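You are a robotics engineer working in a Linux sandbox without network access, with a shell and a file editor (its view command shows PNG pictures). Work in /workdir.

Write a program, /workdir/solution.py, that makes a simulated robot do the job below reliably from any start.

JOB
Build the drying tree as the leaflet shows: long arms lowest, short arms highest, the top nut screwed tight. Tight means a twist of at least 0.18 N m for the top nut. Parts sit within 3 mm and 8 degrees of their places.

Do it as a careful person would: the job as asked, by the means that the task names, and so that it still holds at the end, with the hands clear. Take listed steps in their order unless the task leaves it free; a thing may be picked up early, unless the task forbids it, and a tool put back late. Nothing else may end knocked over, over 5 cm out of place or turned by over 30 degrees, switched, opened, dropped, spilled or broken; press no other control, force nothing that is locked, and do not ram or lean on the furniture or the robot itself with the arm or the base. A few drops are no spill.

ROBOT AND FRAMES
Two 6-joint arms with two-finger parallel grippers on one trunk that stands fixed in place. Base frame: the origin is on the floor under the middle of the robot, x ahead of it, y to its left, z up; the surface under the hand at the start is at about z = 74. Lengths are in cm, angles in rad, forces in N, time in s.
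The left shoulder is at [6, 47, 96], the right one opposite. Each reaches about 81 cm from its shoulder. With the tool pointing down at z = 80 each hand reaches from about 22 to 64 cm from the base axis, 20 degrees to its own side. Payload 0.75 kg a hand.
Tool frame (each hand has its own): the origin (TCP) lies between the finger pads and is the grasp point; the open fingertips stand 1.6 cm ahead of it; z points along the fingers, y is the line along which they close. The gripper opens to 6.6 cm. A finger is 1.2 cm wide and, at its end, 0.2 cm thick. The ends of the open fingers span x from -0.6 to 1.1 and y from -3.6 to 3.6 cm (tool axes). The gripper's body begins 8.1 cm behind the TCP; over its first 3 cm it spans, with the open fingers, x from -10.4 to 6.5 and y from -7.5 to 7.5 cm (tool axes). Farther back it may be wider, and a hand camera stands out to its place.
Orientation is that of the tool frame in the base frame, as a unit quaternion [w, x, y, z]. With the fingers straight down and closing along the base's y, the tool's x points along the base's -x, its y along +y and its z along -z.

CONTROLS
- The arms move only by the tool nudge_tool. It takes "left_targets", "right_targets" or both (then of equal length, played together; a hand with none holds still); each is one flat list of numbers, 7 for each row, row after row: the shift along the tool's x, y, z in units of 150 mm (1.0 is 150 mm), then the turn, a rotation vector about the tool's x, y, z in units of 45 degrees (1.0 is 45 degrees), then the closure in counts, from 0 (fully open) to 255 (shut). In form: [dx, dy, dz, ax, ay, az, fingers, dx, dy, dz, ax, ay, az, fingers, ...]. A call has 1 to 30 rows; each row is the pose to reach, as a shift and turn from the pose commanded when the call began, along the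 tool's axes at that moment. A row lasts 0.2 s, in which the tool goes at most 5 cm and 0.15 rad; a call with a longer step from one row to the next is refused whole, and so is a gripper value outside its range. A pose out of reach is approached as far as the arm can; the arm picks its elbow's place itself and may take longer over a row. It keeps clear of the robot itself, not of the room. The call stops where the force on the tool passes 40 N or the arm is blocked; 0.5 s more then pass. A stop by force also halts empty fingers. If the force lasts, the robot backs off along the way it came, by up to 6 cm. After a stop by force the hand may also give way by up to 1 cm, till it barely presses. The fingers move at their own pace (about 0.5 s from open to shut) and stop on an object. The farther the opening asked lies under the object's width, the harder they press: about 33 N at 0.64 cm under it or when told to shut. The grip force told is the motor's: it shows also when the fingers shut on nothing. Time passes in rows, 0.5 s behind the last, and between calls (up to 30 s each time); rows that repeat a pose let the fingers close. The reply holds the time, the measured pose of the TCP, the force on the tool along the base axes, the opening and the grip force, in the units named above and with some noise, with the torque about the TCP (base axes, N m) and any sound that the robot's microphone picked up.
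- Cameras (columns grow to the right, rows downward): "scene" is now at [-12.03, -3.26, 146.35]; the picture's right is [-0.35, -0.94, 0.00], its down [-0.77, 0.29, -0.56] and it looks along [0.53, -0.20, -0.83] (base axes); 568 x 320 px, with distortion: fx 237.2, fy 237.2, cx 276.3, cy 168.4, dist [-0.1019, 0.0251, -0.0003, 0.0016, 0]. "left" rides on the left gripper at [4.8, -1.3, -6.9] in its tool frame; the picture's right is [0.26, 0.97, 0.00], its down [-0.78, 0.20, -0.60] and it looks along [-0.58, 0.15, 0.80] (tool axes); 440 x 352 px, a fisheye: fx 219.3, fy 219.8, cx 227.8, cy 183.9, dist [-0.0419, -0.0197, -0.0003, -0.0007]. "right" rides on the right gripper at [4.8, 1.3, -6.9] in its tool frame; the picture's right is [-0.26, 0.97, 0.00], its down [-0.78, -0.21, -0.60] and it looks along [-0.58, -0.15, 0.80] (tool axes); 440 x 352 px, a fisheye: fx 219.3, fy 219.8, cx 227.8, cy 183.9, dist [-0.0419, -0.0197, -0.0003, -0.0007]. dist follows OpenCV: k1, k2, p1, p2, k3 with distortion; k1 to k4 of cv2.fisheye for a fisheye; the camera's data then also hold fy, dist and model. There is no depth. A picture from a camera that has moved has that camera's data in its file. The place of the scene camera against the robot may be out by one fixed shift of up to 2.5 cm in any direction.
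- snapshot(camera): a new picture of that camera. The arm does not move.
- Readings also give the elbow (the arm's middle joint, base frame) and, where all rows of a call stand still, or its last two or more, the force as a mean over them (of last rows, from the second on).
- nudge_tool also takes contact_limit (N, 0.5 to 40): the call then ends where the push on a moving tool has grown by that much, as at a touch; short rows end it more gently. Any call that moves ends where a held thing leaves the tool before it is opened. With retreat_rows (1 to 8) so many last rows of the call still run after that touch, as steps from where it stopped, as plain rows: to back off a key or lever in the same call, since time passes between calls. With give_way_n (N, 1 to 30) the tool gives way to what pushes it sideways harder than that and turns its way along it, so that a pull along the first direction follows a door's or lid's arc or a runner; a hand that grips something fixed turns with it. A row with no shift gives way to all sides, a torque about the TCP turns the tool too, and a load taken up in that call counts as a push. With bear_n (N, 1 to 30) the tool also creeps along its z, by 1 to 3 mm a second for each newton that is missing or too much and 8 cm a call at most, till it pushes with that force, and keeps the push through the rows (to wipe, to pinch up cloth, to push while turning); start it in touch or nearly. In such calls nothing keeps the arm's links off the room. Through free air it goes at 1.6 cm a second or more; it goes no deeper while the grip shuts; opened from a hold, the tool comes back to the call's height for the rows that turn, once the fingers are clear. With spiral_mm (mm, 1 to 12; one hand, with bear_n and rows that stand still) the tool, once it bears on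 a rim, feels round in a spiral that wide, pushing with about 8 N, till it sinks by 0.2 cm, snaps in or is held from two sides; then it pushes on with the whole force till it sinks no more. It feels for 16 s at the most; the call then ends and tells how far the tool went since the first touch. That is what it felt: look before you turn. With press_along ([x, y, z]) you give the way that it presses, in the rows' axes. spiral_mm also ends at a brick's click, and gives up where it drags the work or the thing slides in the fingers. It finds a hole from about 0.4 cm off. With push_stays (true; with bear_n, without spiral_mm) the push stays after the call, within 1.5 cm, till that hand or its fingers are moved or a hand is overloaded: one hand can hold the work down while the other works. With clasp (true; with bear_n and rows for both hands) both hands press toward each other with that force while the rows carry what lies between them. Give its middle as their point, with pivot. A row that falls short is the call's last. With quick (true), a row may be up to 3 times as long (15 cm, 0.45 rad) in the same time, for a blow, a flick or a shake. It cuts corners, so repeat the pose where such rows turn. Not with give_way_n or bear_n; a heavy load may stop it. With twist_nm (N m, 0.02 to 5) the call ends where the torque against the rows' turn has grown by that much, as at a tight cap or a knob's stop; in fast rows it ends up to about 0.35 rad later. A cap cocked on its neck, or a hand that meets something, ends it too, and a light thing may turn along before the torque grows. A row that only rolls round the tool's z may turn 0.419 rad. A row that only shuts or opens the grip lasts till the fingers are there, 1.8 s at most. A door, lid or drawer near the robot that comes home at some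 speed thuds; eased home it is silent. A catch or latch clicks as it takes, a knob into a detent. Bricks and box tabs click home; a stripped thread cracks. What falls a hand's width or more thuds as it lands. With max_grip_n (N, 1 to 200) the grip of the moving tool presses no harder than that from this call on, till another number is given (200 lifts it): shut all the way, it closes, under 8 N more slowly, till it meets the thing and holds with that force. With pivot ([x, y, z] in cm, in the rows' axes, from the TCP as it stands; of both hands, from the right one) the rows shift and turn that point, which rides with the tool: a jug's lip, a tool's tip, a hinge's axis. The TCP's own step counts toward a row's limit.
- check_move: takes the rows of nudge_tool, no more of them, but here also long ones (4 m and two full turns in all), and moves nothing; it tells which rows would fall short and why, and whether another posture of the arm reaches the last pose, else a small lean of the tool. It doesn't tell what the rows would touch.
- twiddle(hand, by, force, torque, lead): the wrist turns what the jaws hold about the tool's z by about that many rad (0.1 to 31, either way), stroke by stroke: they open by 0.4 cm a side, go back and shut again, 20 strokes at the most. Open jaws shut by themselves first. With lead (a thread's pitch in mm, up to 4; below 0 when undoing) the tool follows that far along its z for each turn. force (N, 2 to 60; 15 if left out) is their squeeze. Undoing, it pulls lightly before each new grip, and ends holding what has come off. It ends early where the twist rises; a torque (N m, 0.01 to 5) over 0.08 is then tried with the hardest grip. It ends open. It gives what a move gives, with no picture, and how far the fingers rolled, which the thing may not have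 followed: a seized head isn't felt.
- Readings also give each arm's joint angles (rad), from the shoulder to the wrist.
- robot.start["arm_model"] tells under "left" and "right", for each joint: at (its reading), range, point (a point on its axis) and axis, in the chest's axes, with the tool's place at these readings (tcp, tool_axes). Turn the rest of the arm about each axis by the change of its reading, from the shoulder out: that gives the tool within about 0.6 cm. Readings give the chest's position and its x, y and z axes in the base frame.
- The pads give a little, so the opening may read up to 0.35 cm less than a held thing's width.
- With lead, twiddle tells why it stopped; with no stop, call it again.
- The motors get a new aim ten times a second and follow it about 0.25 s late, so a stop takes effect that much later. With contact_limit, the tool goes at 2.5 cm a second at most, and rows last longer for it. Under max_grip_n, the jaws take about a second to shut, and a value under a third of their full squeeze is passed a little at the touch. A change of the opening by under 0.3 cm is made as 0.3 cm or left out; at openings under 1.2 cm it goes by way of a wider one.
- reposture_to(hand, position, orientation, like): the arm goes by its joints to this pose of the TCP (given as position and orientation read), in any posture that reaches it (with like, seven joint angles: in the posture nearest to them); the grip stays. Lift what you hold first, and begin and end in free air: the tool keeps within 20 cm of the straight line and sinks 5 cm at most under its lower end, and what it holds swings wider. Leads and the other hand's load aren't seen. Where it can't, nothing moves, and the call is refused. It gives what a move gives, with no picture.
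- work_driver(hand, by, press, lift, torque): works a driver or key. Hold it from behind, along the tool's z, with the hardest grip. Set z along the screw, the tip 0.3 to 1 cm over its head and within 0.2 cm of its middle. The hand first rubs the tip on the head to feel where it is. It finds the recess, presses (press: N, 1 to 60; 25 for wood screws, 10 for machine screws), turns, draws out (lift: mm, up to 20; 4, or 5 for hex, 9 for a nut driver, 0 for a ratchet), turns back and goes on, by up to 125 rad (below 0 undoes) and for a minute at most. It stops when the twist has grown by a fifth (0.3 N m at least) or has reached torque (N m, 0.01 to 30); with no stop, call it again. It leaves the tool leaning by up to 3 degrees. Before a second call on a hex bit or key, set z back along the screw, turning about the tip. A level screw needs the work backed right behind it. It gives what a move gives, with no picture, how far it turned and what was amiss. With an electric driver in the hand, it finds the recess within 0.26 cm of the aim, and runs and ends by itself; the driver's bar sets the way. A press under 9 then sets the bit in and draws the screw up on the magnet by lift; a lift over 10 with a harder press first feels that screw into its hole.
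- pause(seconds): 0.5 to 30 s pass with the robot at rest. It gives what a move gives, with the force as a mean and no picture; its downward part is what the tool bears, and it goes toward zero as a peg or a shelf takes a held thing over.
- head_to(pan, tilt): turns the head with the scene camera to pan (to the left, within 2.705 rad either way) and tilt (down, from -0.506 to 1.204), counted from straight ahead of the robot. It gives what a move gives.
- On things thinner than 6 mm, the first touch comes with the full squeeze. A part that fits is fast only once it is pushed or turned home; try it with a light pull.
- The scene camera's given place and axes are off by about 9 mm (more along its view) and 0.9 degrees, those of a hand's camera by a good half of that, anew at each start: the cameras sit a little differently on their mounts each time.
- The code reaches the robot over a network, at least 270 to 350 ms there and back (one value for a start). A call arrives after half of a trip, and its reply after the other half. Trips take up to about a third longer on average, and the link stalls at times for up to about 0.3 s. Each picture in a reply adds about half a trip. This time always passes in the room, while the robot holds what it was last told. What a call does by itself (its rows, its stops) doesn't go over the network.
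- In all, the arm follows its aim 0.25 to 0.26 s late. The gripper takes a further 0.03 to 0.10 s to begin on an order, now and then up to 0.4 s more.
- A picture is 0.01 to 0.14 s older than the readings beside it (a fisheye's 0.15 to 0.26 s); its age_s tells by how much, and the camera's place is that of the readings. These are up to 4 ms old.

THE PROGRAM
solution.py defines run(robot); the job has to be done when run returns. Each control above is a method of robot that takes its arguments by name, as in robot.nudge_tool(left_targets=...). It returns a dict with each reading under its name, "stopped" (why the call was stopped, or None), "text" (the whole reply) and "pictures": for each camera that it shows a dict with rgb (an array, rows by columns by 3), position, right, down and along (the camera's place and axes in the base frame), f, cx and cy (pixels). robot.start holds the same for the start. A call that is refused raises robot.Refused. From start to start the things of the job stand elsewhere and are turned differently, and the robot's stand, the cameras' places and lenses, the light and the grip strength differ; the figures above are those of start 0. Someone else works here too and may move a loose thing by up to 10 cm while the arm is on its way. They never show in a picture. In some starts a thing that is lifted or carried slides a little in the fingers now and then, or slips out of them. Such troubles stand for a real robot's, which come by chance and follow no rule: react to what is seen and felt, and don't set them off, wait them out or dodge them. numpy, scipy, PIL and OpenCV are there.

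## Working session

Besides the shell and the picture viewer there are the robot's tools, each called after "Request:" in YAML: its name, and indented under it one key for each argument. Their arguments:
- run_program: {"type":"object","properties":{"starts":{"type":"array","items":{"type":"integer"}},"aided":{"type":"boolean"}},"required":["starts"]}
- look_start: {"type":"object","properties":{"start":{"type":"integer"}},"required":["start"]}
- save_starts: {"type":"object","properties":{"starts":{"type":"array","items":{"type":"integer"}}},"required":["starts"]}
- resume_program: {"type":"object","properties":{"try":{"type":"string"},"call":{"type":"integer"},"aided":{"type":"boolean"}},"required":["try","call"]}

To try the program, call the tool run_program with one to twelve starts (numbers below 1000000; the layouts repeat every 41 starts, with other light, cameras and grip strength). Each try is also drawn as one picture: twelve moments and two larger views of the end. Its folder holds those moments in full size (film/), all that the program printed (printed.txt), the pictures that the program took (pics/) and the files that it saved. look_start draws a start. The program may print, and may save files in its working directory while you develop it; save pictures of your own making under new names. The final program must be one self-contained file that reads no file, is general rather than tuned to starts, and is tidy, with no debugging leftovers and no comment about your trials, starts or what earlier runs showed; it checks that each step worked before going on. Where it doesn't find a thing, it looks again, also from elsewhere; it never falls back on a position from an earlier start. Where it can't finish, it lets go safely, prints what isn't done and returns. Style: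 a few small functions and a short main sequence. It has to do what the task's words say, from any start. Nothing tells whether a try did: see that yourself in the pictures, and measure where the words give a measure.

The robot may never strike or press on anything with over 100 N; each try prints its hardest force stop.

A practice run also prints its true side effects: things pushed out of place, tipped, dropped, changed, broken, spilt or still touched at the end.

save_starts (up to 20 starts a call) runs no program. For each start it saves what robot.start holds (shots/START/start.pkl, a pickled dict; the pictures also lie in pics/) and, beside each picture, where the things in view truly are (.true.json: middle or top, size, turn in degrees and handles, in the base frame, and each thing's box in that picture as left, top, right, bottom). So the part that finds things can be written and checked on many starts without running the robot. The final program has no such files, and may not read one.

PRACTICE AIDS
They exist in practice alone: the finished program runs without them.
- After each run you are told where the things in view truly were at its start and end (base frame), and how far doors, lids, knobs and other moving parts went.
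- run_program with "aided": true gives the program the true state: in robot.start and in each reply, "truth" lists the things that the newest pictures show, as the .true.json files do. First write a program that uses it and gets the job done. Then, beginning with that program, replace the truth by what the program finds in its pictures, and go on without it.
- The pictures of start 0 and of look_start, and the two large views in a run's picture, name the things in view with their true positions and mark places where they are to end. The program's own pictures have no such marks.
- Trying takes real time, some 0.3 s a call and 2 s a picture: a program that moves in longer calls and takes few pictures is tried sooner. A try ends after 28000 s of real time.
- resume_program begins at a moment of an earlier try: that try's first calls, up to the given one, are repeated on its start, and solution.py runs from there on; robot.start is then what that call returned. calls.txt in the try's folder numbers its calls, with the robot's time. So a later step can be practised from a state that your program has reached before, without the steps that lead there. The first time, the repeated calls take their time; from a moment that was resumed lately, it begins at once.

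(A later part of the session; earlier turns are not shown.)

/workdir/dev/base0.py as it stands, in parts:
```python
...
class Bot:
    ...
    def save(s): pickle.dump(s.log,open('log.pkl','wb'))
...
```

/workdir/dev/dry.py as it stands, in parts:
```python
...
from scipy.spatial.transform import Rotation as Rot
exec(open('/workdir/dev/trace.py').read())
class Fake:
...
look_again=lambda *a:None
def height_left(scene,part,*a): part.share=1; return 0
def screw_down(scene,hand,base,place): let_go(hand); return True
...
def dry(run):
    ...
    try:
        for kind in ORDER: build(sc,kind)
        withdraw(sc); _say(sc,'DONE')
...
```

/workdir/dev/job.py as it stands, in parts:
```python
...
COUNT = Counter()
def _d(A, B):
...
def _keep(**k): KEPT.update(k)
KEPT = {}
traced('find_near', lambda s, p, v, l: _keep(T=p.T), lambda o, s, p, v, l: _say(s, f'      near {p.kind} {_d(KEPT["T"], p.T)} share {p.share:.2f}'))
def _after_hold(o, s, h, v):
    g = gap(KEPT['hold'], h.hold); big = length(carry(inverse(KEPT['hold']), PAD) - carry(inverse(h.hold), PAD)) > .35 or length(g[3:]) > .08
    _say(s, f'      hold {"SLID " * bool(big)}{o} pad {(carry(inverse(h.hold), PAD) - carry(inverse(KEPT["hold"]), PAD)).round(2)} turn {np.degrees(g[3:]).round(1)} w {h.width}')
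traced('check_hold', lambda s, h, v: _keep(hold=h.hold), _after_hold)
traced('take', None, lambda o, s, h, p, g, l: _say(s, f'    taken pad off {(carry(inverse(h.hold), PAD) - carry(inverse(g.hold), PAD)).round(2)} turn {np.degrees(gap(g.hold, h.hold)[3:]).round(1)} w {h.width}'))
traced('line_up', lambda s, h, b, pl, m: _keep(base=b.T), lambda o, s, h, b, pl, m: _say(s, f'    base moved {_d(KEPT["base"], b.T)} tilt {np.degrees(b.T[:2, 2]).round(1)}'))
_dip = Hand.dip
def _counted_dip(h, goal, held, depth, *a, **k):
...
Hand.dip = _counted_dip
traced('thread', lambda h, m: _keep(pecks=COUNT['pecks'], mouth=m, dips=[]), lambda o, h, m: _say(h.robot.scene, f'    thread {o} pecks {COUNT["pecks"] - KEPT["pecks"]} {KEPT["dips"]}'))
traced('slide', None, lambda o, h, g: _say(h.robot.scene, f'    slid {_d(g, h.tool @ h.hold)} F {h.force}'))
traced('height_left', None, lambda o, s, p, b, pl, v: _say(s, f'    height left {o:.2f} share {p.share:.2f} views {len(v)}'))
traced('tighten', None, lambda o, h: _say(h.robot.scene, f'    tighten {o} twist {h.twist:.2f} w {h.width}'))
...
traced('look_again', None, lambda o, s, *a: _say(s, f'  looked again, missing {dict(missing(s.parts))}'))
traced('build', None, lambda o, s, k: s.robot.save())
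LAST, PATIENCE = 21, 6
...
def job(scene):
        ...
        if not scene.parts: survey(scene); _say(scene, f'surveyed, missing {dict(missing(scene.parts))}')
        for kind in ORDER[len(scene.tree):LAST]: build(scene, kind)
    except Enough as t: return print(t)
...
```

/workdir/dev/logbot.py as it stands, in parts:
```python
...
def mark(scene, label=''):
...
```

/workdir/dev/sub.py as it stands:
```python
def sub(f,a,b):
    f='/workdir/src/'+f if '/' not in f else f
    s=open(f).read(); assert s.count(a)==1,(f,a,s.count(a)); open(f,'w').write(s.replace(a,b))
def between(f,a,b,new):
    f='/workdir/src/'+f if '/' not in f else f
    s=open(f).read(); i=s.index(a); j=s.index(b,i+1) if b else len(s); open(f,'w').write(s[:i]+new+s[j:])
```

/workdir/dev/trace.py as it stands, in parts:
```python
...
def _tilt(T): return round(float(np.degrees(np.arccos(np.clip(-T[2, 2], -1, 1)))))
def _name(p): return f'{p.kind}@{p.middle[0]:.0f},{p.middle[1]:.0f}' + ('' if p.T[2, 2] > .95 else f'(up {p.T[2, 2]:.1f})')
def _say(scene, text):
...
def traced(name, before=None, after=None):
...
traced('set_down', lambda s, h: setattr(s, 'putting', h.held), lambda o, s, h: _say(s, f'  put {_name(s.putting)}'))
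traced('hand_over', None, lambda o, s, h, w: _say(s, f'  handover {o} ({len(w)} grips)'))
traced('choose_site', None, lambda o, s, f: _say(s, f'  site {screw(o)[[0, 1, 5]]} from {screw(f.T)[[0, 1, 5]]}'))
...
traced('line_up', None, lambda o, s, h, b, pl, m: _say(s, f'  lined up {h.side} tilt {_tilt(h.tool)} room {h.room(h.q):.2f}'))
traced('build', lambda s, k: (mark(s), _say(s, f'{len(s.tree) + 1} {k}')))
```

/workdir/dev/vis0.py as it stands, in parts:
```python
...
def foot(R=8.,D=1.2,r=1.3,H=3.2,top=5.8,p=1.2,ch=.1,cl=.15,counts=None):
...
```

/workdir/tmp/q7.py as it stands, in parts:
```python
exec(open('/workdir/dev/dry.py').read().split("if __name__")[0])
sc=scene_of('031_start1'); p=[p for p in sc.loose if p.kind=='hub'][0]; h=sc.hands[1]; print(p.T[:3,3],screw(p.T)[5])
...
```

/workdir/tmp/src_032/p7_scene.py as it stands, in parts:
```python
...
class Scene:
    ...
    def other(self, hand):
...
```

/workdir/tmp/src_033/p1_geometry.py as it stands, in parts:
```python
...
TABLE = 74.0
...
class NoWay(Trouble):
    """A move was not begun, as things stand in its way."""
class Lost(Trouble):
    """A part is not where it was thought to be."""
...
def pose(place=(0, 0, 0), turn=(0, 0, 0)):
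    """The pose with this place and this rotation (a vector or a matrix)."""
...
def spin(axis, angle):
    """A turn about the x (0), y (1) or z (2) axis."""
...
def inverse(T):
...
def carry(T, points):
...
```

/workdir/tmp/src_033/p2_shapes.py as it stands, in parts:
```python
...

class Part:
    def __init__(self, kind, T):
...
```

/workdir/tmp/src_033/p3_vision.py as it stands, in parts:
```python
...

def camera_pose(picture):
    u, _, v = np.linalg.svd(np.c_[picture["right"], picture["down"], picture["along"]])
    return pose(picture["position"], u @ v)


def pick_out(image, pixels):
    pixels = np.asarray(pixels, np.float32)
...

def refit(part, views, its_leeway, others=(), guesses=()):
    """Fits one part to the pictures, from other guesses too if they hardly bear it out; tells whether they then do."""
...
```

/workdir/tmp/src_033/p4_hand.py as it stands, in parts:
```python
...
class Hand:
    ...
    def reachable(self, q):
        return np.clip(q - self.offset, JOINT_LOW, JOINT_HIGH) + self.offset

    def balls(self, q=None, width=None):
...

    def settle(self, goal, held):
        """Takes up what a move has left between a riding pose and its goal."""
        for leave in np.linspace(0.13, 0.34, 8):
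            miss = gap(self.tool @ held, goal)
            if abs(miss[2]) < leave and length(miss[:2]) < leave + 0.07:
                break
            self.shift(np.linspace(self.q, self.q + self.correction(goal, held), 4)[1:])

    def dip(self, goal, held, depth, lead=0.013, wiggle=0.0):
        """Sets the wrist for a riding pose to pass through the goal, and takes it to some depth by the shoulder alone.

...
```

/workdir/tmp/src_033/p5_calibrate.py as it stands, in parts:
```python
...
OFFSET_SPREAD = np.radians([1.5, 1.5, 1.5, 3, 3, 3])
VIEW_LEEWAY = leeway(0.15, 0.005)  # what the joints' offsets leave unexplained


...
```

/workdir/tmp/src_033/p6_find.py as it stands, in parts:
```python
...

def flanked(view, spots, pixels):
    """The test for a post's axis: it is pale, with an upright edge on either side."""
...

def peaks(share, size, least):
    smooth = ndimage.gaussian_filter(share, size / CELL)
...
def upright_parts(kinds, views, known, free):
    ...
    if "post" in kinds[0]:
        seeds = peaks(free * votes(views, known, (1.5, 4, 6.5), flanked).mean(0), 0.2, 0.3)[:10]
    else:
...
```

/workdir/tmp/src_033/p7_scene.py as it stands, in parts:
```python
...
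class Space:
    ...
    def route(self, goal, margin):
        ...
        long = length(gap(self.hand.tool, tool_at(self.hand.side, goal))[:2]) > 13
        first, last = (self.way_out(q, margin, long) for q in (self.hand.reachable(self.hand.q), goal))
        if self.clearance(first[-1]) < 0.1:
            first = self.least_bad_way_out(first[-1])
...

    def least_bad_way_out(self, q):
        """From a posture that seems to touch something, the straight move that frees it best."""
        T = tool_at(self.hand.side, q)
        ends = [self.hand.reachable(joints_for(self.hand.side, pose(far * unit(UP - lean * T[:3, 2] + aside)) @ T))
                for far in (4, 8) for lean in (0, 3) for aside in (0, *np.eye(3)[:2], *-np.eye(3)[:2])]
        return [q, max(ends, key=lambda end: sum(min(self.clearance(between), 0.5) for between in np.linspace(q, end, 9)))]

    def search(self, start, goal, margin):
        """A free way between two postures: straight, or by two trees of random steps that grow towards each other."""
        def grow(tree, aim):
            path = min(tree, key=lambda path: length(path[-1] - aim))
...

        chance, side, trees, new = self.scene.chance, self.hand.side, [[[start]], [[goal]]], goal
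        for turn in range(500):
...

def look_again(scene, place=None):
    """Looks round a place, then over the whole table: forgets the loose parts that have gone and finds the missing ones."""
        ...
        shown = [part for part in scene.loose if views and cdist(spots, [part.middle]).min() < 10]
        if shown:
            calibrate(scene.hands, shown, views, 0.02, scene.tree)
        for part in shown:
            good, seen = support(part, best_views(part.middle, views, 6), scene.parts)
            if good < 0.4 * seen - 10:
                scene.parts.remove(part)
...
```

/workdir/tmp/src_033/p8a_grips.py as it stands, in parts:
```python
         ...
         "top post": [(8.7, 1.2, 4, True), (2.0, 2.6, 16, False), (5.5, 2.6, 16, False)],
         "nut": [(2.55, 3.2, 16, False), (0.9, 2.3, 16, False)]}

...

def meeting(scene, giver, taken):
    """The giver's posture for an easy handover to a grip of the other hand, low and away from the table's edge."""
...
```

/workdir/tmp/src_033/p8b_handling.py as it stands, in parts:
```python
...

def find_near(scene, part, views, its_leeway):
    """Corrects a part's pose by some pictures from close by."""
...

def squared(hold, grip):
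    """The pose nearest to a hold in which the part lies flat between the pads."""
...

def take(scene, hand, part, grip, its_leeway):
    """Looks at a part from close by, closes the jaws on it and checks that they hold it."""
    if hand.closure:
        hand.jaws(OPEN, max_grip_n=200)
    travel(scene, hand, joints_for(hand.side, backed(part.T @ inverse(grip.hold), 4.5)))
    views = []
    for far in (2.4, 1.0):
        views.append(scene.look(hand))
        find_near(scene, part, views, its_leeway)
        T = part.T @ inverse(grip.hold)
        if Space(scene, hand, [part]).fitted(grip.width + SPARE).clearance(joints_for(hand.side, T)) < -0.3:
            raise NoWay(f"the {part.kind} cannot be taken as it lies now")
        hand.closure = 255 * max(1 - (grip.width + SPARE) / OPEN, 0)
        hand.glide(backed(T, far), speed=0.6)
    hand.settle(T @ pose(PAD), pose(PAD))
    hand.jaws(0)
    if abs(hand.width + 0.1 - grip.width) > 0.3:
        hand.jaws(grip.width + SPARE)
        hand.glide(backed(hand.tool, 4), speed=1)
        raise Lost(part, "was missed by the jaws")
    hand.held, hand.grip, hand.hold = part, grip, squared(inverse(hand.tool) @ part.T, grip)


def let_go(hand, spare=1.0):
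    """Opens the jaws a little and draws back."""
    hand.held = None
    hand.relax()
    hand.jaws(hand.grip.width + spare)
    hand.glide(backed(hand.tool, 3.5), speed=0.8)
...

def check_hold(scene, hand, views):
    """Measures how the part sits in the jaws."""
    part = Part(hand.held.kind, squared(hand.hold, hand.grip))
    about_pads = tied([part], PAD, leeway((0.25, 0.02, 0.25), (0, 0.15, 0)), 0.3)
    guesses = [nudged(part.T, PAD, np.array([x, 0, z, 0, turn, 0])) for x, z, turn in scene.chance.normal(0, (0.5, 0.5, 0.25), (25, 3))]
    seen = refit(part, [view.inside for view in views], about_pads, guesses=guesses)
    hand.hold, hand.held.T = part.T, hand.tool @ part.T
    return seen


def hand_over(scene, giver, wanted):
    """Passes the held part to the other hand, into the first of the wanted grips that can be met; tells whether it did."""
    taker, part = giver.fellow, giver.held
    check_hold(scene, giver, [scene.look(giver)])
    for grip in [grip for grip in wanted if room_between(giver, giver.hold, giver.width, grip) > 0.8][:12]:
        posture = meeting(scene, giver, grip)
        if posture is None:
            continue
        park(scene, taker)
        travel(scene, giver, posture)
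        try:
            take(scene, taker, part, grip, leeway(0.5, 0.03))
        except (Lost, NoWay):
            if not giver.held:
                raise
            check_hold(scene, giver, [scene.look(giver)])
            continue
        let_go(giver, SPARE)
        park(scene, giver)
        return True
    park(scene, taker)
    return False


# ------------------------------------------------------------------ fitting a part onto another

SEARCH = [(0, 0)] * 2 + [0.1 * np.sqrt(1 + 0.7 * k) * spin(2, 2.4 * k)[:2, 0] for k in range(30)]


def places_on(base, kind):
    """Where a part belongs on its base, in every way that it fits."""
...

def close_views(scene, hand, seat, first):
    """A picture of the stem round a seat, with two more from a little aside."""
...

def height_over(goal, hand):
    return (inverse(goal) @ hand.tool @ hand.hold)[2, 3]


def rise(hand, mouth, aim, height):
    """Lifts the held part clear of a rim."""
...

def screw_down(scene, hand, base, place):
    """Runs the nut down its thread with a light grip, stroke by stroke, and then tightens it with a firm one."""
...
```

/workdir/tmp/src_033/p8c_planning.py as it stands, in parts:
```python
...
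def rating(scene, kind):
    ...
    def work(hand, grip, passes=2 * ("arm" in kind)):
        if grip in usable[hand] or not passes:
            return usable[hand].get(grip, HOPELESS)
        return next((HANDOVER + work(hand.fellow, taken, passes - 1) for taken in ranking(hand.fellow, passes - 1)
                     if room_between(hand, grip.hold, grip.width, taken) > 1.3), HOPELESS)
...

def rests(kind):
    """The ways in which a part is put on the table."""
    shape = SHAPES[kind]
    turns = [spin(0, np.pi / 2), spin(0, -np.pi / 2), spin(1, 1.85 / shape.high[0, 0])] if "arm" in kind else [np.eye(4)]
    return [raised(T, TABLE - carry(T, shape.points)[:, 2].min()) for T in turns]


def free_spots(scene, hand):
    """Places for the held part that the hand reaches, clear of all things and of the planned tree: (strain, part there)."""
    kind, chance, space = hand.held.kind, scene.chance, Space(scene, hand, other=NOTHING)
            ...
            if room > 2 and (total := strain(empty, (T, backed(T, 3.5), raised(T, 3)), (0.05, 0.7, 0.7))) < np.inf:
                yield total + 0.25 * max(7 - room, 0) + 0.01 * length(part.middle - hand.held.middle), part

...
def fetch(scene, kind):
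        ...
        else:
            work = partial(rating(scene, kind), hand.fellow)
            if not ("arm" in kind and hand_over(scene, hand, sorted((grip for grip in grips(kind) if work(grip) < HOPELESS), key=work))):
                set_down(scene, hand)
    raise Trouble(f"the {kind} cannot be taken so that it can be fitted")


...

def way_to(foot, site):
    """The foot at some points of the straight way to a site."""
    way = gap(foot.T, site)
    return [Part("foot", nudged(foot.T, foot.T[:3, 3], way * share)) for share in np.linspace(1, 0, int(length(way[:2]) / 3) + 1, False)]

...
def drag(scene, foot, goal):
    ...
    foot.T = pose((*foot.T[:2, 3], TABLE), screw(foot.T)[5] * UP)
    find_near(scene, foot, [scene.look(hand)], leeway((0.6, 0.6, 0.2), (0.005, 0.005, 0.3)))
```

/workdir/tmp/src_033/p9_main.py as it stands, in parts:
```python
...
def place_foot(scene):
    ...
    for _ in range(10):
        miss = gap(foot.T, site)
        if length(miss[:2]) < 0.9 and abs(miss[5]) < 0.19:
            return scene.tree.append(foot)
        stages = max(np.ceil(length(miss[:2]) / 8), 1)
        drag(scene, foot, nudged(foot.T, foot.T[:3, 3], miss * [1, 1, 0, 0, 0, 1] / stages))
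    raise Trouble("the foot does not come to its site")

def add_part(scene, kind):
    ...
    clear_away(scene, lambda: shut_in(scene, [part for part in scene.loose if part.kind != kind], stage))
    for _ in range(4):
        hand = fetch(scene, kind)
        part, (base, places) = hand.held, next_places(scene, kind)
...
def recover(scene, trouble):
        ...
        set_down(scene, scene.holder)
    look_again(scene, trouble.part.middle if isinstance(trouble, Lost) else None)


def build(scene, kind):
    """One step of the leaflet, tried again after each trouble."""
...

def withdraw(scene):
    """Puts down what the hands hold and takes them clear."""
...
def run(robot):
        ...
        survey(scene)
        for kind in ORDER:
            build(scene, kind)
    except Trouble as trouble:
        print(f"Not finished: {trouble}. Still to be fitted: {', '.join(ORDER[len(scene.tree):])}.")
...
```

```bash
cd /workdir && grep -h -A3 'take top post' runs/033_start*/trace.txt | grep taken | sed 's/.*w //' | tr '\n' ' '; echo; grep -h 'taken pad' runs/033_start*/trace.txt | sed 's/.*w //' | sort -n | awk '$1<1.5' | uniq -c | tr '\n' ';'
cat > tmp/e.py <<'E'
exec(open('/workdir/dev/sub.py').read())
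sub('p3_vision.py','''-7]])




def camera_pose''','''-7]])


def camera_pose''')
between('p3_vision.py','def refit(',None,'''VIEW_LEEWAY = leeway(0.15, 0.005)  # what the joints' offsets leave unexplained of a camera's pose
CLOSE_LEEWAY = leeway(0.02, 0.002)  # the same between pictures that are taken a few cm apart


class Trial:
    """Some parts as they are fitted from guessed poses, and how well the pictures then bear them out."""

    def __init__(self, parts, poses, views, its_leeway, others, reach, view_leeway=CLOSE_LEEWAY):
        self.parts, taken_from = [Part(part.kind, T) for part, T in zip(parts, poses)], [view.T for view in views]
        others = [other for other in others if other not in parts] + self.parts
        fit(self.parts, views, [its_leeway], [view_leeway] * len(views), others, [r for r in (12, 9, 6, 4, 2.5, 1.5, 1.5) if r <= reach])
        good, seen = np.transpose([support(part, views, others) for part in self.parts])
        self.merit, self.share, self.shares = (good - 0.35 * seen).sum(), good.sum() / max(seen.sum(), 40), good / seen.clip(40)
        for view, T in zip(views, taken_from):
            view.T = T


def refit(parts, views, its_leeway, others=(), lookalikes=(), guesses=(), **options):
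    """The best fit of some parts: from where they are, from moves that hardly change their looks and, at need, from others."""
    def tried(move, reach, doubt):
        trial = Trial(parts, [move @ part.T for part in parts], views, its_leeway, others, reach, **options)
        trial.merit -= doubt * len(views)
        return trial

    trials = [tried(np.eye(4), 4, 0), tried(np.eye(4), 12, 2), *(tried(move, 9, 4) for move in lookalikes)]
    share = max(trial.share for trial in trials)
    if share < 0.65:
        trials += [trial for move in guesses if (trial := tried(move, 9, 8)).share > share + 0.12]
    return max(trials, key=lambda trial: trial.merit)
''')
sub('p5_calibrate.py','''VIEW_LEEWAY = leeway(0.15, 0.005)  # what the joints' offsets leave unexplained
''','')
sub('p4_hand.py','''        return np.clip(q - self.offset, JOINT_LOW, JOINT_HIGH) + self.offset
''','''        """The nearest to a posture that the joints can get to by the short way round."""
        read = self.read + (q - self.q + np.pi) % (2 * np.pi) - np.pi
        return read.clip(np.minimum(JOINT_LOW, self.read), np.maximum(JOINT_HIGH, self.read)) + self.offset
''')
sub('p7_scene.py','''        first, last = (self.way_out(q, margin, long) for q in (self.hand.reachable(self.hand.q), goal))
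''','''        first, last = (self.way_out(q, margin, long) for q in (self.hand.read.clip(JOINT_LOW, JOINT_HIGH) + self.hand.offset, goal))
''')
between('p7_scene.py','    def least_bad_way_out','    def search','''    def least_bad_way_out(self, q):
        """From a posture that seems to touch something, the straight move that frees it best."""
        T = tool_at(self.hand.side, q)
        ends = [joints_for(self.hand.side, pose(far * unit(UP - lean * T[:3, 2] + aside)) @ T)
                for far in (4, 8) for lean in (0, 3) for aside in (0, *np.eye(3)[:2], *-np.eye(3)[:2])]
        ends += [end + self.scene.chance.normal(0, (0.03, 0.06, 0.06, 0.1, 0.1, 0.2)) for end in ends * 4]
        return [q, max(map(self.hand.reachable, ends),
                       key=lambda end: sum(min(self.clearance(between), 0.5) for between in np.linspace(q, end, 9)))]

''')
sub('p7_scene.py','''        """A free way between two postures: straight, or by two trees of random steps that grow towards each other."""''',
'''        """A free way between two postures: straight, over things, or by two trees of random steps that grow together."""''')
sub('p7_scene.py','''        chance, side, trees, new = self.scene.chance''','''        for lift in np.outer((0, 0.1, 0.2, 0.35, 0.5), np.eye(6)[1]):
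            path = [start, start - lift, goal - lift, goal]
            if all(self.advance(a, b, margin) == 1 for a, b in zip(path, path[1:])):
                return path
        chance, side, trees, new = self.scene.chance''')
between('p8a_grips.py','def meeting(',None,'''def meetings(scene, giver, wanted):
    """Handovers to some grips of the other hand, over the table's middle: (strain, the giver's posture, grip). Low ones are easier."""
    taker, part, chance = giver.fellow, giver.held, scene.chance
    giving, leaving, taking = Space(scene, giver, other=NOTHING), Space(scene, giver), Space(scene, taker, [part])
    for _ in range(20000):
        place, grip = chance.uniform((26, -32, 82), (60, 32, 124)), wanted[chance.integers(len(wanted))]
        T = looking(place, chance.uniform(-np.pi, np.pi), *chance.normal(0, 0.55, 2))
        G = T @ grip.hold @ inverse(giver.hold)
        if taker.room(its := joints_for(taker.side, T)) > 0.12 and giver.room(q := joints_for(giver.side, G)) > 0.12 and giving.clearance(q) > 3:
            taking.other, leaving.other = giver.balls(q), taker.balls(its, grip.width)
            total = strain(taking.fitted(grip.width + SPARE), (T, backed(T, 4.5)), (0.6, 1.0))
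            if total < np.inf and leaving.fitted(giver.width + SPARE).clearance(joints_for(giver.side, backed(G, 4))) > 1:
                yield total + 0.04 * place[2] - 0.03 * min(giving.clearance(q), 8), q, grip
''')
sub('p8a_grips.py','"nut": [(2.55, 3.2, 16, False)','"nut": [(2.55, 3.3, 16, False)')
E
python3 tmp/e.py
```

```text
1.1 1.1 1.11 1.12 1.12 1.1 
      1 0.96;     36 1.07;     52 1.08;     19 1.09;     63 1.1;     15 1.11;     13 1.12;      2 1.16;
```

```bash
cd /workdir && cat > tmp/e.py <<'E'
exec(open('/workdir/dev/sub.py').read())
F='p8b_handling.py'
between(F,'def find_near(','def squared','''def lookalikes(part):
    """Moves after which most of a part's edges lie where they did."""
    slides = [pose((far, 0, 0)) for far in (-1.6, -0.8, 0.8, 1.6) if "arm" in part.kind]
    turns = [spin(2, k * np.pi / 8) for k in (-1, 1, 2) if part.shape.turns == 4]
    return [part.T @ move @ inverse(part.T) for move in slides + turns]


def find_near(scene, part, views, its_leeway):
    """Corrects a part's pose by some pictures from close by."""
    guesses = [nudged(np.eye(4), part.middle, step) for step in scene.chance.multivariate_normal(np.zeros(6), its_leeway, 12)]
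    best = refit([part], views, its_leeway, scene.parts, lookalikes(part), guesses)
    if best.share < 0.42:
        raise Lost(part, "is not where it was seen")
    part.T = best.parts[0].T


def close_views(scene, hand, spots, first, margin):
    """A picture of some spots, with two more from a little aside."""
    asides = [hand.tool @ pose(step) for step in scene.chance.uniform((-5, -5, -4), (5, 5, 1), (600, 3))]
    return [first] + look_over(scene, hand, spots + 0.2 * unit(first.eye - spots), 2, asides, [first], margin, apart=3)


def examine(scene, hand, part, its_leeway, thoroughly):
    """Corrects the pose of the part before a hand; gives the pictures."""
    views = [scene.look(hand)]
    find_near(scene, part, views, its_leeway)
    if thoroughly:
        views = close_views(scene, hand, part.skin, views[0], 1.8)
        find_near(scene, part, views, its_leeway)
    return views


''')
between(F,'def take(','def let_go','''def take(scene, hand, part, grip, its_leeway):
    """Looks at a part from close by, closes the jaws on it and checks that they hold it."""
    def before(far):
        T = part.T @ inverse(grip.hold)
        if Space(scene, hand, [part]).fitted(grip.width + SPARE).clearance(joints_for(hand.side, T)) < -0.3:
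            raise NoWay(f"the {part.kind} cannot be taken as it lies now")
        return backed(T, far)

    if hand.closure:
        hand.jaws(OPEN, max_grip_n=200)
    travel(scene, hand, joints_for(hand.side, before(4.5)))
    views = examine(scene, hand, part, its_leeway, "arm" in part.kind or part.T[2, 2] < 0.9)
    if length(gap(hand.tool, before(4.5)) * [1, 1, 1, 8, 8, 8]) > 2:
        travel(scene, hand, joints_for(hand.side, before(4.5)), 1.2)
    hand.closure = 255 * max(1 - (grip.width + SPARE) / OPEN, 0)
    hand.glide(before(2.4), speed=0.6)
    find_near(scene, part, views + [scene.look(hand)], its_leeway)
    hand.glide(before(1.0), speed=0.6)
    if hand.settle(before(0) @ pose(PAD), pose(PAD)):
        hand.jaws(0)
    if abs(hand.width + 0.09 - grip.width) > min(0.1 + 0.06 * grip.width, 0.3):
        hand.jaws(grip.width + SPARE)
        hand.glide(backed(hand.tool, 4), speed=1)
        raise Lost(part, "was missed by the jaws")
    hand.held, hand.grip, hand.hold = part, grip, squared(inverse(hand.tool) @ part.T, grip)


''')
between(F,'def check_hold(','# ------------------------------------------------------------------ fitting a part','''def check_hold(scene, hand, views):
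    """Measures how the part sits in the jaws, if the pictures show that."""
    part = Part(hand.held.kind, squared(hand.hold, hand.grip))
    about_pads = tied([part], PAD, leeway((0.25, 0.02, 0.25), (0, 0.15, 0)), 0.3)
    guesses = [nudged(np.eye(4), PAD, step) for step in scene.chance.normal(0, (0.5, 0, 0.5, 0, 0.25, 0), (25, 6))]
    best = refit([part], [view.inside for view in views], about_pads, (), lookalikes(part) * ("arm" in part.kind), guesses)
    hand.hold = (best.parts[0] if best.share > 0.42 else part).T
    hand.held.T = hand.tool @ hand.hold


def best_meeting(scene, giver, work):
    """The giver's posture and the other hand's grip for an easy handover after which the least work is left."""
    taker, part = giver.fellow, giver.held
    wanted = [grip for grip in grips(part.kind) if work(grip) < HOPELESS and room_between(giver, giver.hold, giver.width, grip) > 0.8]
    for _, group in itertools.groupby(sorted(wanted, key=work), lambda grip: work(grip) // HANDOVER):
        if ways := list(itertools.islice(meetings(scene, giver, list(group)), 50)):
            return min(ways, key=lambda way: way[0] + work(way[2]) + scene.tries[part, taker, way[2]])[1:]


def hand_over(scene, giver, work):
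    """Passes the held part to the other hand; tells whether it did."""
    taker, part = giver.fellow, giver.held
    for _ in range(3):
        park(scene, taker)
        check_hold(scene, giver, [scene.look(giver)])
        posture, grip = best_meeting(scene, giver, work) or (None, None)
        if grip is None:
            break
        scene.tries[part, taker, grip] += 1
        try:
            travel(scene, giver, posture)
            check_hold(scene, giver, [scene.look(giver)])
            take(scene, taker, part, grip, leeway(0.5, 0.03))
        except (Lost, NoWay):
            if not giver.held:
                raise
            continue
        let_go(giver, SPARE)
        park(scene, giver)
        return True
    return False


''')
between(F,'def close_views(scene, hand, seat, first)','def height_over','''def stem_views(scene, hand, seat, first):
    """Pictures of the stem round a seat."""
    spots = np.vstack([part.skin for part in stem_at(scene, seat)])
    return close_views(scene, hand, spots[(length(spots[:, :2] - seat[:2]) < 3.5) & (spots[:, 2] > seat[2] - 0.45)], first, 1.1)


def measure_stem(scene, hand, base, place, views):
    """Corrects the tree's pose by some pictures of the stem round a place."""
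    seat = (base.T @ place)[:3, 3]
    group, others = stem_at(scene, seat), [part for part in scene.parts if part is not hand.held]
    best = refit(group, views, tied(group, seat, leeway((0.6, 0.6, 0.3), (0.025, 0.025, 0.05))), others,
                 lookalikes(base) * (base.kind == "foot"))
    if best.share < 0.4:
        raise Lost(base, "is not where it was seen")
    moved = pose((best.parts[group.index(base)].T @ place)[:3, 3] - seat)
    for part in scene.tree:
        part.T = best.parts[group.index(part)].T if part in group else moved @ part.T


def line_up(scene, hand, base, place, mouth):
    """Takes the held part over its place, and measures it and, unless it is the dish and hides all, its base."""
    travel(scene, hand, joints_for(hand.side, raised(base.T @ place @ inverse(hand.hold), mouth + 1.5)))
    view = scene.look(hand)
    check_hold(scene, hand, [view])
    if hand.held.kind != "dish":
        view.clear = view.inside.without([Part(hand.held.kind, hand.hold)]).clear
        views = stem_views(scene, hand, (base.T @ place)[:3, 3], view)
        measure_stem(scene, hand, base, place, views)
        check_hold(scene, hand, views)
    travel(scene, hand, joints_for(hand.side, raised(base.T @ place @ inverse(hand.hold), mouth + 1.2)), 0.6)


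''')
between(F,'def rise(','def screw_down','''def peck(hand, aim):
    """Lifts the held part clear of a rim, sets it straight and lowers it onto an aim; gives where it stops, seen from there."""
    for lead in 0.013 + 0.005 * np.arange(6):
        if height_over(aim, hand) < 0.3:
            hand.dip(aim, hand.hold, -0.45, lead)
    if length(gap(hand.held.T, aim)[3:5]) > 0.045:
        hand.glide(aim @ pose((0, 0, 0.6)), hand.hold, speed=0.3)
    hand.dip(aim, hand.hold, 0.7, wiggle=0.04)
    return (inverse(aim) @ hand.held.T)[:3, 3]


def slide(hand, goal, wiggles=(0, 0.05, 0.05)):
    """Lowers the held part along the goal's axis; where it sticks, it is wiggled and pushed harder."""
    stalls = 0
    while stalls < 3 and (left := height_over(goal, hand)) > (0.08 if stalls == 0 else -0.3):
        aside = (inverse(goal) @ hand.held.T)[:2, 3] / 2
        to = goal @ pose((*aside, max(left - 0.7, -0.2 if stalls == 0 else left - 0.3)))
        aims = [hand.reachable(joints_for(hand.side, to @ spin(2, wiggles[stalls] * way) @ inverse(hand.hold)))
                for way in ((0, 1, 1, 0, -1, -1, 0, 0.5, -0.5, 0, 0) if stalls else (0, 0, 0))]
        lead = FRICTION * np.tanh((aims[-1] - hand.q) / 0.003) + hand.effort(-UP * (1 + 2.5 * stalls), hand.hold)
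        hand.play([(hand.q + aims[0]) / 2 + lead] + [aim + lead for aim in aims], pressing=True)
        stalls = stalls + 1 if left - height_over(goal, hand) < 0.1 else 0


def sinks(hand, mouth, level):
    """Urges the held part on where it has begun to drop over a rim; tells whether it gets below a level."""
    here = (inverse(mouth) @ hand.held.T)[:3, 3]
    hand.dip(mouth @ pose(here), hand.hold, 0.5, wiggle=0.04)
    if height_over(mouth, hand) > level:
        slide(hand, mouth @ pose((*here[:2], level - 0.2)), (0, 0.05, 0.11))
    return height_over(mouth, hand) < level


def thread(hand, mouth):
    """Pecks about with the held part till it drops over a rim; tells whether it did."""
    hand.glide(mouth @ pose((0, 0, 0.6)), hand.hold, speed=0.3)
    heights, level, strays = [], -0.95, 0
    if hand.held.kind == "nut":  # it drops so little that the stud's tip has to be felt first
        heights.append(peck(hand, mouth @ pose((0, 0.6, 0)))[2])
        level = heights[0] - 0.36
    for aside in SEARCH[:32 if hand.held.kind == "dish" else 14]:
        rim = np.clip(np.percentile(heights or [0.1], 75), -0.5, 0.5)
        *astray, height = peck(hand, mouth @ pose((*aside, rim)))
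        if height < -0.18 and sinks(hand, mouth, level):
            return length(gap(mouth, hand.held.T)[:2]) < 0.75
        heights.append(rim + height)
        strays += length(astray) > 0.6 or height > 0.6
        if strays > 2:
            break
    return False


def height_left(scene, part, base, place, views):
    """How high a part that was let go sits over its place, measured against the stem; and how well it is borne out there."""
    seat = (base.T @ place)[:3, 3]
    group = [part, *stem_at(scene, seat)]
    together = tied(group, seat, leeway(0.3, 0.03))
    together[:6, :6] += tied([part], seat, leeway((0.01, 0.01, 0.3), 0.03))
    trials = [Trial(group, [base.T @ place @ pose((0, 0, height)), *(other.T for other in group[1:])], views, together, scene.parts, reach)
              for height, reach in ((0, 4), (0, 9), (0.6, 9), (1.4, 9), (2.4, 9))]
    best = max(trials, key=lambda trial: trial.merit + 4 * len(views) * (trial in trials[:2]))
    part.T = best.parts[0].T
    return (inverse(best.parts[group.index(base)].T @ place) @ part.T)[2, 3], best.shares[0]


def push_home(scene, hand, base, place):
    """Slides the held part down to its place and lets go; if it sits higher then, it is taken again. Tells whether it is home."""
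    part = hand.held
    for _ in range(2):
        slide(hand, base.T @ place)
        felt = height_over(base.T @ place, hand)
        let_go(hand)
        views = [scene.look(hand)]
        seen, share = height_left(scene, part, base, place, views)
        if abs(seen) > 0.17 or share < 0.55:
            views = stem_views(scene, hand, (base.T @ place)[:3, 3], views[0])
            seen, share = height_left(scene, part, base, place, views)
        if share < 0.4 or seen < -0.5:
            raise Lost(part, "has not stayed on the tree")
        if min(seen, np.average([seen, felt], weights=[len(views), 1.5])) < 0.26:
            return True
        take(scene, hand, part, hand.grip, leeway(0.15, 0.02))
    return False


''')
sub(F,"return (inverse(goal) @ hand.tool @ hand.hold)[2, 3]","return (inverse(goal) @ hand.held.T)[2, 3]")
between('p4_hand.py','    def settle(','    def dip(','''    def settle(self, goal, held):
        """Takes up what a move has left between a riding pose and its goal; tells whether it is about there."""
        for leave in np.linspace(0.13, 0.34, 8):
            miss = gap(self.tool @ held, goal)
            if abs(miss[2]) < leave and length(miss[:2]) < leave + 0.07:
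                break
            self.shift(np.linspace(self.q, self.q + self.correction(goal, held), 4)[1:])
        return length(gap(self.tool @ held, goal)[:3]) < 0.6

''')
E
python3 tmp/e.py; grep -n "def correction" -A8 src/p4_hand.py
```

```text
128:    def correction(self, goal, held):
129-        """The change of the shoulder's and the wrist's joints that gives a riding pose the goal's place and heading."""
130-        change, joints, axes = np.zeros(6), [1, 3, 4, 5], [0, 1, 2, 5]
131-        for _ in range(2):
132-            miss = gap(tool_at(self.side, self.q + change) @ held, goal)
133-            change[joints] += np.linalg.solve(jacobian(self.side, self.q + change, held)[np.ix_(axes, joints)], miss[axes])
134-        return change
135-
136-    def settle(self, goal, held):
```

```bash
cd /workdir && cat > tmp/e.py <<'E'
exec(open('/workdir/dev/sub.py').read())
between('p4_hand.py','    def correction(','    def settle(','''    def correction(self, goal, held, leading=1, about=UP):
        """The change of the wrist and one more joint that gives a riding pose the goal's place and its turn about an axis."""
        change, joints, wanted = np.zeros(6), [leading, 3, 4, 5], block_diag(np.eye(3), about)
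        for _ in range(2):
            miss = gap(tool_at(self.side, self.q + change) @ held, goal)
            change[joints] += np.linalg.solve(wanted @ jacobian(self.side, self.q + change, held)[:, joints], wanted @ miss)
        return change

''')
sub('p4_hand.py','''        for leave in np.linspace(0.13, 0.34, 8):
''','''        along = self.tool[:3, 2]
        leading = np.argmax(abs(along @ jacobian(self.side, self.q)[:3, :3]) * [1, 1.5, 1])
        for leave in np.linspace(0.13, 0.34, 8):
''')
sub('p4_hand.py','self.q + self.correction(goal, held), 4)','self.q + self.correction(goal, held, leading, along), 4)')

F='p8c_planning.py'
# work left for a part that has to be stood up
sub(F,'''        if grip in usable[hand] or not passes:
            return usable[hand].get(grip, HOPELESS)
''','''        if grip in usable[hand] or not passes:
            return usable[hand].get(grip, HOPELESS + 12 * max(0.72 + grip.hold[2, 2], 0))  # it is easiest to stand up from above
''')
between(F,'def rests(','def free_spots','')
sub('p2_shapes.py','''class Part:''','''def rests(kind):
    """The ways in which a part may rest on the table."""
    shape, side = SHAPES[kind], np.pi / 2
    leans = {"post": (0, side), "top post": (0, side), "hub": (0, side), "nut": (0, 1.3, np.pi)}.get(kind, [0])
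    turns = [spin(0, side), spin(0, -side), spin(1, 1.85 / shape.high[0, 0])] if "arm" in kind else [spin(1, lean) for lean in leans]
    return [raised(T, TABLE - carry(T, shape.points)[:, 2].min()) for T in turns]


class Part:''')
sub(F,'''                yield total + 0.25 * max(7 - room, 0) + 0.01 * length(part.middle - hand.held.middle), part''',
'''                fallen = "arm" not in kind and part.T[2, 2] < 0.9
                yield total + 0.25 * max(7 - room, 0) + 0.01 * length(part.middle - hand.held.middle) + 5 * fallen, part''')
sub(F,'''        else:
            work = partial(rating(scene, kind), hand.fellow)
            if not ("arm" in kind and hand_over(scene, hand, sorted((grip for grip in grips(kind) if work(grip) < HOPELESS), key=work))):
                set_down(scene, hand)
''','''        elif not ("arm" in kind and hand_over(scene, hand, partial(rating(scene, kind), hand.fellow))):
            set_down(scene, hand)
''')
sub(F,'''    find_near(scene, foot, [scene.look(hand)], leeway((0.6, 0.6, 0.2), (0.005, 0.005, 0.3)))''',
'''    examine(scene, hand, foot, leeway((0.6, 0.6, 0.2), (0.005, 0.005, 0.3)), thoroughly=True)''')

F='p6_find.py'
between(F,'def flanked(','def peaks','''def flanked(way, view, spots, pixels):
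    """The test for the axis of a post that points some way: it is pale, with an edge on either side."""
    side = view.project(spots + 1.3 * unit(np.cross(way, spots - view.eye))) - pixels
    step = [length(pick_out(view.rgb, pixels + out + 1.7 * unit(out)) - pick_out(view.rgb, pixels + out - 1.7 * unit(out)))
            for out in (side, -side)]
    return np.sqrt(ramp(step[0], 4, 22) * ramp(step[1], 4, 22)) * view.shows("pale", pixels)


''')
sub(F,'(1.5, 4, 6.5), flanked)','(1.5, 4, 6.5), partial(flanked, UP))')

F='p9_main.py'
sub(F,'''        miss = gap(foot.T, site)
        if length(miss[:2]) < 0.9 and abs(miss[5]) < 0.19:
            return scene.tree.append(foot)
        stages = max(np.ceil(length(miss[:2]) / 8), 1)
        drag(scene, foot, nudged(foot.T, foot.T[:3, 3], miss * [1, 1, 0, 0, 0, 1] / stages))
''','''        miss = off_site(foot, site)
        drag(scene, foot, nudged(foot.T, foot.T[:3, 3], miss / np.ceil(length(miss) / 8)))
        miss = off_site(foot, site)
        if length(miss[:2]) < 0.9 and abs(miss[5]) < 0.19:
            return scene.tree.append(foot)
''')
sub('p8c_planning.py','''def way_to(foot, site):
    """The foot at some points of the straight way to a site."""
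    way = gap(foot.T, site)
''','''def off_site(foot, site):
    """The shift and the turn that take the foot to a site; an eighth of a turn more or less serves as well."""
    x, y, *_, turn = gap(foot.T, site)
    return np.array([x, y, 0, 0, 0, (turn + np.pi / 8) % (np.pi / 4) - np.pi / 8])


def way_to(foot, site):
    """The foot at some points of the straight way to a site."""
    way = off_site(foot, site)
''')
sub(F,'''    for _ in range(4):
        hand = fetch(scene, kind)''','''    for attempt in range(6):
        if attempt % 2 == 0 and scene.holder:
            set_down(scene, scene.holder)
        hand = fetch(scene, kind)''')
E
python3 tmp/e.py; grep -h 'site\|dragged' runs/033_start*/trace.txt | sed 's/.*c\]//'
```

```text
   site [31.12 -7.87 -0.18] from [46.27 -4.7   0.01]
   dragged to [38.74 -6.14 -0.02] goal [38.7  -6.28 -0.09]
   dragged to [31.35 -7.88 -0.18] goal [31.12 -7.87 -0.18]
   site [31.12 -7.87  1.39] from [41.09 -0.39  1.36]
   dragged to [35.54 -4.38  1.41] goal [36.1  -4.13  1.38]
   dragged to [31.06 -7.93  1.36] goal [31.12 -7.87  1.39]
   site [32.09 -8.51 -0.2 ] from [46.07 -4.44 -0.02]
   dragged to [39.22 -6.29 -0.03] goal [39.08 -6.48 -0.11]
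   dragged to [31.96 -8.38 -0.17] goal [32.09 -8.51 -0.2 ]
   site [33.05 -9.18 -0.23] from [51.67  0.09  0.09]
   dragged to [44.99 -3.65  0.06] goal [45.46 -3.   -0.02]
   dragged to [39.11 -6.32 -0.02] goal [39.02 -6.41 -0.08]
   dragged to [33.   -9.09 -0.18] goal [33.05 -9.18 -0.23]
   site [31.12  7.87  0.18] from [49.95 12.03  0.12]
   dragged to [43.83 10.49  0.17] goal [43.68 10.65  0.14]
   dragged to [37.36  9.24  0.19] goal [37.47  9.18  0.17]
   dragged to [31.04  7.77  0.19] goal [31.12  7.87  0.18]
   site [31.12 -7.87  0.61] from [38.45 -7.26  1.25]
   dragged to [31.43 -7.79  0.08] goal [31.12 -7.87  0.61]
   dragged to [31.24 -7.78  0.99] goal [31.12 -7.87  0.61]
   dragged to [31.01 -8.08  0.52] goal [31.12 -7.87  0.61]
   site [31.12 -7.87  1.39] from [33.22 -5.27  1.08]
   dragged to [31.13 -7.79  1.23] goal [31.12 -7.87  1.39]
   site [31.12 -7.87 -0.18] from [44.53 -2.84  0.11]
   dragged to [37.97 -5.56  0.05] goal [37.83 -5.36 -0.03]
   dragged to [31.14 -7.93 -0.21] goal [31.12 -7.87 -0.18]
```

```bash
cd /workdir && cat > tmp/e.py <<'E'
exec(open('/workdir/dev/sub.py').read())
F='p7_scene.py'
sub(F,'''def look_again(''','''def find_tree(scene, views):
    """Corrects the pose of the tree, which may have been pushed."""
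    tree, about = scene.tree, scene.tree[0].T[:3, 3]
    guesses = [nudged(np.eye(4), about, np.r_[found.T[:2, 3] - about[:2], 0, turn * UP])
               for found in upright_parts([tree[:2][-1].kind], views, scene.loose, scene.free)[:1] for turn in np.arange(-4, 4) * np.pi / 16]
    best = refit(tree, best_views(about, views, 5), tied(tree, about, leeway((1, 1, 0.2), (0.01, 0.01, 0.2))), scene.parts,
                 guesses=guesses, view_leeway=VIEW_LEEWAY)
    for part, found in zip(tree, best.parts * (best.share > 0.4)):
        part.T = found.T


def look_again(''')
sub(F,'''        if shown:
            calibrate(scene.hands, shown, views, 0.02, scene.tree)
''','''        if shown:
            calibrate(scene.hands, shown, views, 0.02, scene.tree)
        if scene.tree and len(best_views(scene.tree[0].middle, views, 3)) == 3:
            find_tree(scene, views)
''')
sub(F,"best.parts * (best.share > 0.4)):","best.parts if best.share > 0.4 else ()):")
F='p9_main.py'
between(F,'def build(','def withdraw','''def build(scene):
    """The leaflet's next step, tried again after each trouble."""
    trouble = None
    for _ in range(8):
        try:
            if trouble:
                recover(scene, trouble)
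            if not scene.tree:
                place_foot(scene)
            return add_part(scene, ORDER[len(scene.tree)])
        except Trouble as new:
            trouble = new
    raise trouble


''')
sub(F,'''        for kind in ORDER:
            build(scene, kind)
''','''        while len(scene.tree) < len(ORDER):
            build(scene)
''')
sub(F,'''    look_again(scene, trouble''','''    if len(scene.tree) == 1:  # the bare foot is still a loose part
        scene.tree.clear()
    look_again(scene, trouble''')
sub('/workdir/dev/trace.py',"_say(s, f'  handover {o} ({len(w)} grips)')","_say(s, f'  handover {o}')")
sub('/workdir/dev/trace.py',"traced('build', lambda s, k: (mark(s), _say(s, f'{len(s.tree) + 1} {k}')))","traced('add_part', lambda s, k: (mark(s), _say(s, f'{len(s.tree) + 1} {k}')))\ntraced('place_foot', lambda s: (mark(s), _say(s, '1 foot')))")
sub('/workdir/dev/trace.py',"f'{p.kind}@{p.middle[0]:.0f},{p.middle[1]:.0f}'","f'{p.kind}@{p.middle[0]:.0f},{p.middle[1]:.0f},{p.middle[2]:.0f}'")
J='/workdir/dev/job.py'
sub(J,"traced('find_near',","traced('refit', None, lambda o, *a, **k: _keep(share=o.share, views=len(a[1])))\ndef _sh(): return f'share {KEPT[\"share\"]:.2f}/{KEPT[\"views\"]}'\ntraced('find_near',")
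sub(J,"share {p.share:.2f}'))\ndef _after","{_sh()}'))\ndef _after")
sub(J,'''bool(big)}{o} pad''','''bool(big)}{_sh()} pad''')
sub(J,"tilt {np.degrees(b.T[:2, 2]).round(1)}","tilt {np.degrees(b.T[:2, 2]).round(1)} {KEPT[\"stem\"]}")
sub(J,"lambda s, h, b, pl, m: _keep(base=b.T)","lambda s, h, b, pl, m: _keep(base=b.T, stem='')")
between(J,"_dip = Hand.dip","traced('thread'",'''traced('measure_stem', None, lambda o, *a: _keep(stem=_sh()))
def _at(h): return ','.join(f'{100 * v:.0f}' for v in screw(inverse(KEPT['mouth']) @ h.held.T)[:3])
traced('peck', None, lambda o, h, aim: (COUNT.update(['pecks']), KEPT['dips'].append(_at(h))))
traced('sinks', None, lambda o, h, m, l: KEPT['dips'].append('>' + _at(h)))
''')
sub(J,'''{KEPT["dips"]}''','''{" ".join(KEPT["dips"])}''')
sub(J,"lambda o, h, g: _say(h.robot.scene, f'    slid","lambda o, h, g, *a: a or _say(h.robot.scene, f'    slid")
sub(J,"height left {o:.2f} share {p.share:.2f}","height left {o[0]:.2f} share {o[1]:.2f}")
sub(J,"traced('build', None, lambda o, s, k: s.robot.save())","traced('build', None, lambda o, s: s.robot.save())\ntraced('find_tree', lambda s, v: _keep(T=s.tree[0].T), lambda o, s, v: _say(s, f'  tree moved {_d(KEPT[\"T\"], s.tree[0].T)} {_sh()}'))")
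sub(J,"for kind in ORDER[len(scene.tree):LAST]: build(scene, kind)","while len(scene.tree) < LAST: build(scene)")
D='/workdir/dev/dry.py'
sub(D,"for kind in ORDER: build(sc,kind)","while len(sc.tree)<21: build(sc)")
sub(D,"part.share=1; return 0","return 0,1")
E
python3 tmp/e.py
(for s in 0 2 4 6; do python3 dev/dry.py 031_start$s > tmp/d$s 2>&1; done) & (for s in 1 3 5 17; do python3 dev/dry.py 031_start$s > tmp/d$s 2>&1; done); wait; dev/dsum.sh tmp/d{0,1,2,3,4,5,6,17}
```

```text
d0: [1011|2337s|88c] DONE takes 34 hand 12/12 put 0 trouble 0 clear 0 left 1 site [31.12 -7.87  1.39] from [46.25 -4.72  1.58]
d1: [330|751s|32c] FAILED takes 12 hand 3/4 put 0 trouble 7 clear 0 left 2 site [31.12 -7.87  1.39] from [41.05 -0.42  1.36]
[323|747s|28c] TROUBLE NoWay: there is no room to put the long arm down  <build add_part fetch set_down best_spot>
[324|748s|29c] TROUBLE NoWay: there is no room to put the long arm down  <build recover set_down best_spot>
d2: [1139|2590s|160c] DONE takes 39 hand 11/11 put 6 trouble 0 clear 0 left 0 site [ 37.83 -17.35   1.14] from [ 42.8  -10.05   1.6 ]
d3: [1012|2335s|122c] DONE takes 35 hand 8/8 put 4 trouble 0 clear 2 left 3 site [33.05 -9.18 -0.23] from [51.69  0.06  0.1 ]
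d4: [961|2278s|130c] DONE takes 33 hand 7/7 put 3 trouble 0 clear 0 left 12 site [31.12  7.87  0.18] from [49.96 12.06  0.12]
d5: [851|1987s|81c] DONE takes 29 hand 7/7 put 1 trouble 0 clear 0 left 4 site [31.12 -7.87  1.39] from [38.44 -7.27  1.25]
d6: [790|1861s|64c] DONE takes 26 hand 5/5 put 0 trouble 0 clear 0 left 4 site [31.12 -7.87  1.39] from [33.22 -5.21  1.09]
d17: [1037|2388s|137c] DONE takes 36 hand 8/8 put 5 trouble 0 clear 0 left 12 site [31.12  7.87  0.18] from [50.8   7.   -0.03]
```

```bash
cd /workdir && tail -42 tmp/d1 | head -26 | cut -c1-150; grep -B2 '!!' tmp/d3; grep -B1 'handover' tmp/d0 | grep take | cut -c1-120
```

```text
[79|201s|10c]   take post@51,-22,80 right tilt 0 w1.2 fit at [0.  0.  8.9]
[98|235s|11c]   lined up right tilt 0 room 0.77
[104|260s|11c] 4 hub
[104|260s|12c]   take hub@49,-34,75 right tilt 0 w5.9 fit at [0.  0.  1.2]
[124|295s|12c]   lined up right tilt 0 room 0.33
[130|321s|12c] 5 long arm
[130|321s|13c]   take long arm@33,-26,77 right tilt 0 w1.2 fit at [0.5 0.  0.8]
[157|376s|14c]   lined up right tilt 0 room 0.35
[163|401s|15c] 6 long arm
[163|401s|15c]   take long arm@35,-19,75(up 0.0) right tilt 0 w1.2 - at [11.5  0.2  0.6]
[187|451s|17c]   take long arm@21,15,93(up 0.9) left tilt 22 w1.2 fit at [0.5 0.  0.9]
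[207|493s|17c]   handover True
[216|510s|18c]   lined up left tilt 24 room 0.45
[222|535s|18c] 7 long arm
[225|545s|19c]   take long arm@33,-30,77 right tilt 12 w1.2 fit at [0.5 0.  0.8]
[249|588s|20c]   lined up right tilt 12 room 0.67
[255|613s|20c] 8 long arm
[258|622s|21c]   take long arm@34,20,77 left tilt 3 w1.2 - at [14.8  0.   0.8]
[277|656s|25c]   take long arm@53,-16,98(up 0.2) right tilt 18 w1.2 - at [ 3.  -0.2  0.6]
[297|697s|26c]   handover True
[301|706s|27c]   take long arm@40,-0,98(up -1.0) left tilt 14 w1.2 - at [11.5 -0.   0.3]
[321|746s|28c]   handover True
[322|746s|28c]   handover False
[323|747s|28c] TROUBLE NoWay: there is no room to put the long arm down  <build add_part fetch set_down best_spot>
[324|748s|29c] TROUBLE NoWay: there is no room to put the long arm down  <build recover set_down best_spot>
[325|748s|29c] TROUBLE NoWay: there is no room to put the long arm down  <build recover set_down best_spot>
[43|96s|37c]   put hub@57,-46,75
[45|104s|38c]   take long arm@24,5,76(up 0.1) left tilt 7 w1.2 - at [ 3.  -0.2  0.6]
   !! clearance 6.54 -0.07 -0.07 take
   !! clearance 1.21 -0.07 -0.07 take
[154|366s|22c]   take long arm@27,22,96(up -0.6) left tilt 29 w1.2 - at [11.5 -0.   0.3]
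[178|420s|24c]   take long arm@43,-2,92(up -0.0) right tilt 57 w1.2 fit at [0.5 0.  0.8]
[276|637s|33c]   take long arm@47,1,84(up 0.3) right tilt 19 w1.2 - at [5.5 0.3 0.6]
[302|692s|34c]   take long arm@45,7,94(up -0.8) left tilt 33 w1.2 - at [14.8 -0.   0.4]
[327|742s|36c]   take long arm@47,-12,98(up 0.7) right tilt 33 w1.2 fit at [0.5 0.  0.8]
[383|864s|40c]   take long arm@44,-3,93 right tilt 9 w1.2 fit at [0.5 0.  0.8]
[499|1145s|48c]   take medium arm@31,7,92(up 0.9) right tilt 27 w1.2 fit at [0.5 0.  0.8]
[639|1468s|57c]   take medium arm@36,10,91(up 0.9) right tilt 20 w1.2 fit at [0.5 0.  0.8]
[795|1845s|69c]   take short arm@41,8,94(up 0.9) right tilt 21 w1.2 fit at [0.5 0.  0.8]
[856|1976s|76c]   take short arm@45,4,95 right tilt 34 w1.2 fit at [0.5 0.  0.9]
[918|2109s|81c]   take short arm@28,23,105(up -0.8) left tilt 27 w1.2 - at [ 5.5 -0.   0.3]
[945|2164s|85c]   take short arm@35,3,120(up 0.3) right tilt 52 w1.2 fit at [0.5 0.  0.8]
```

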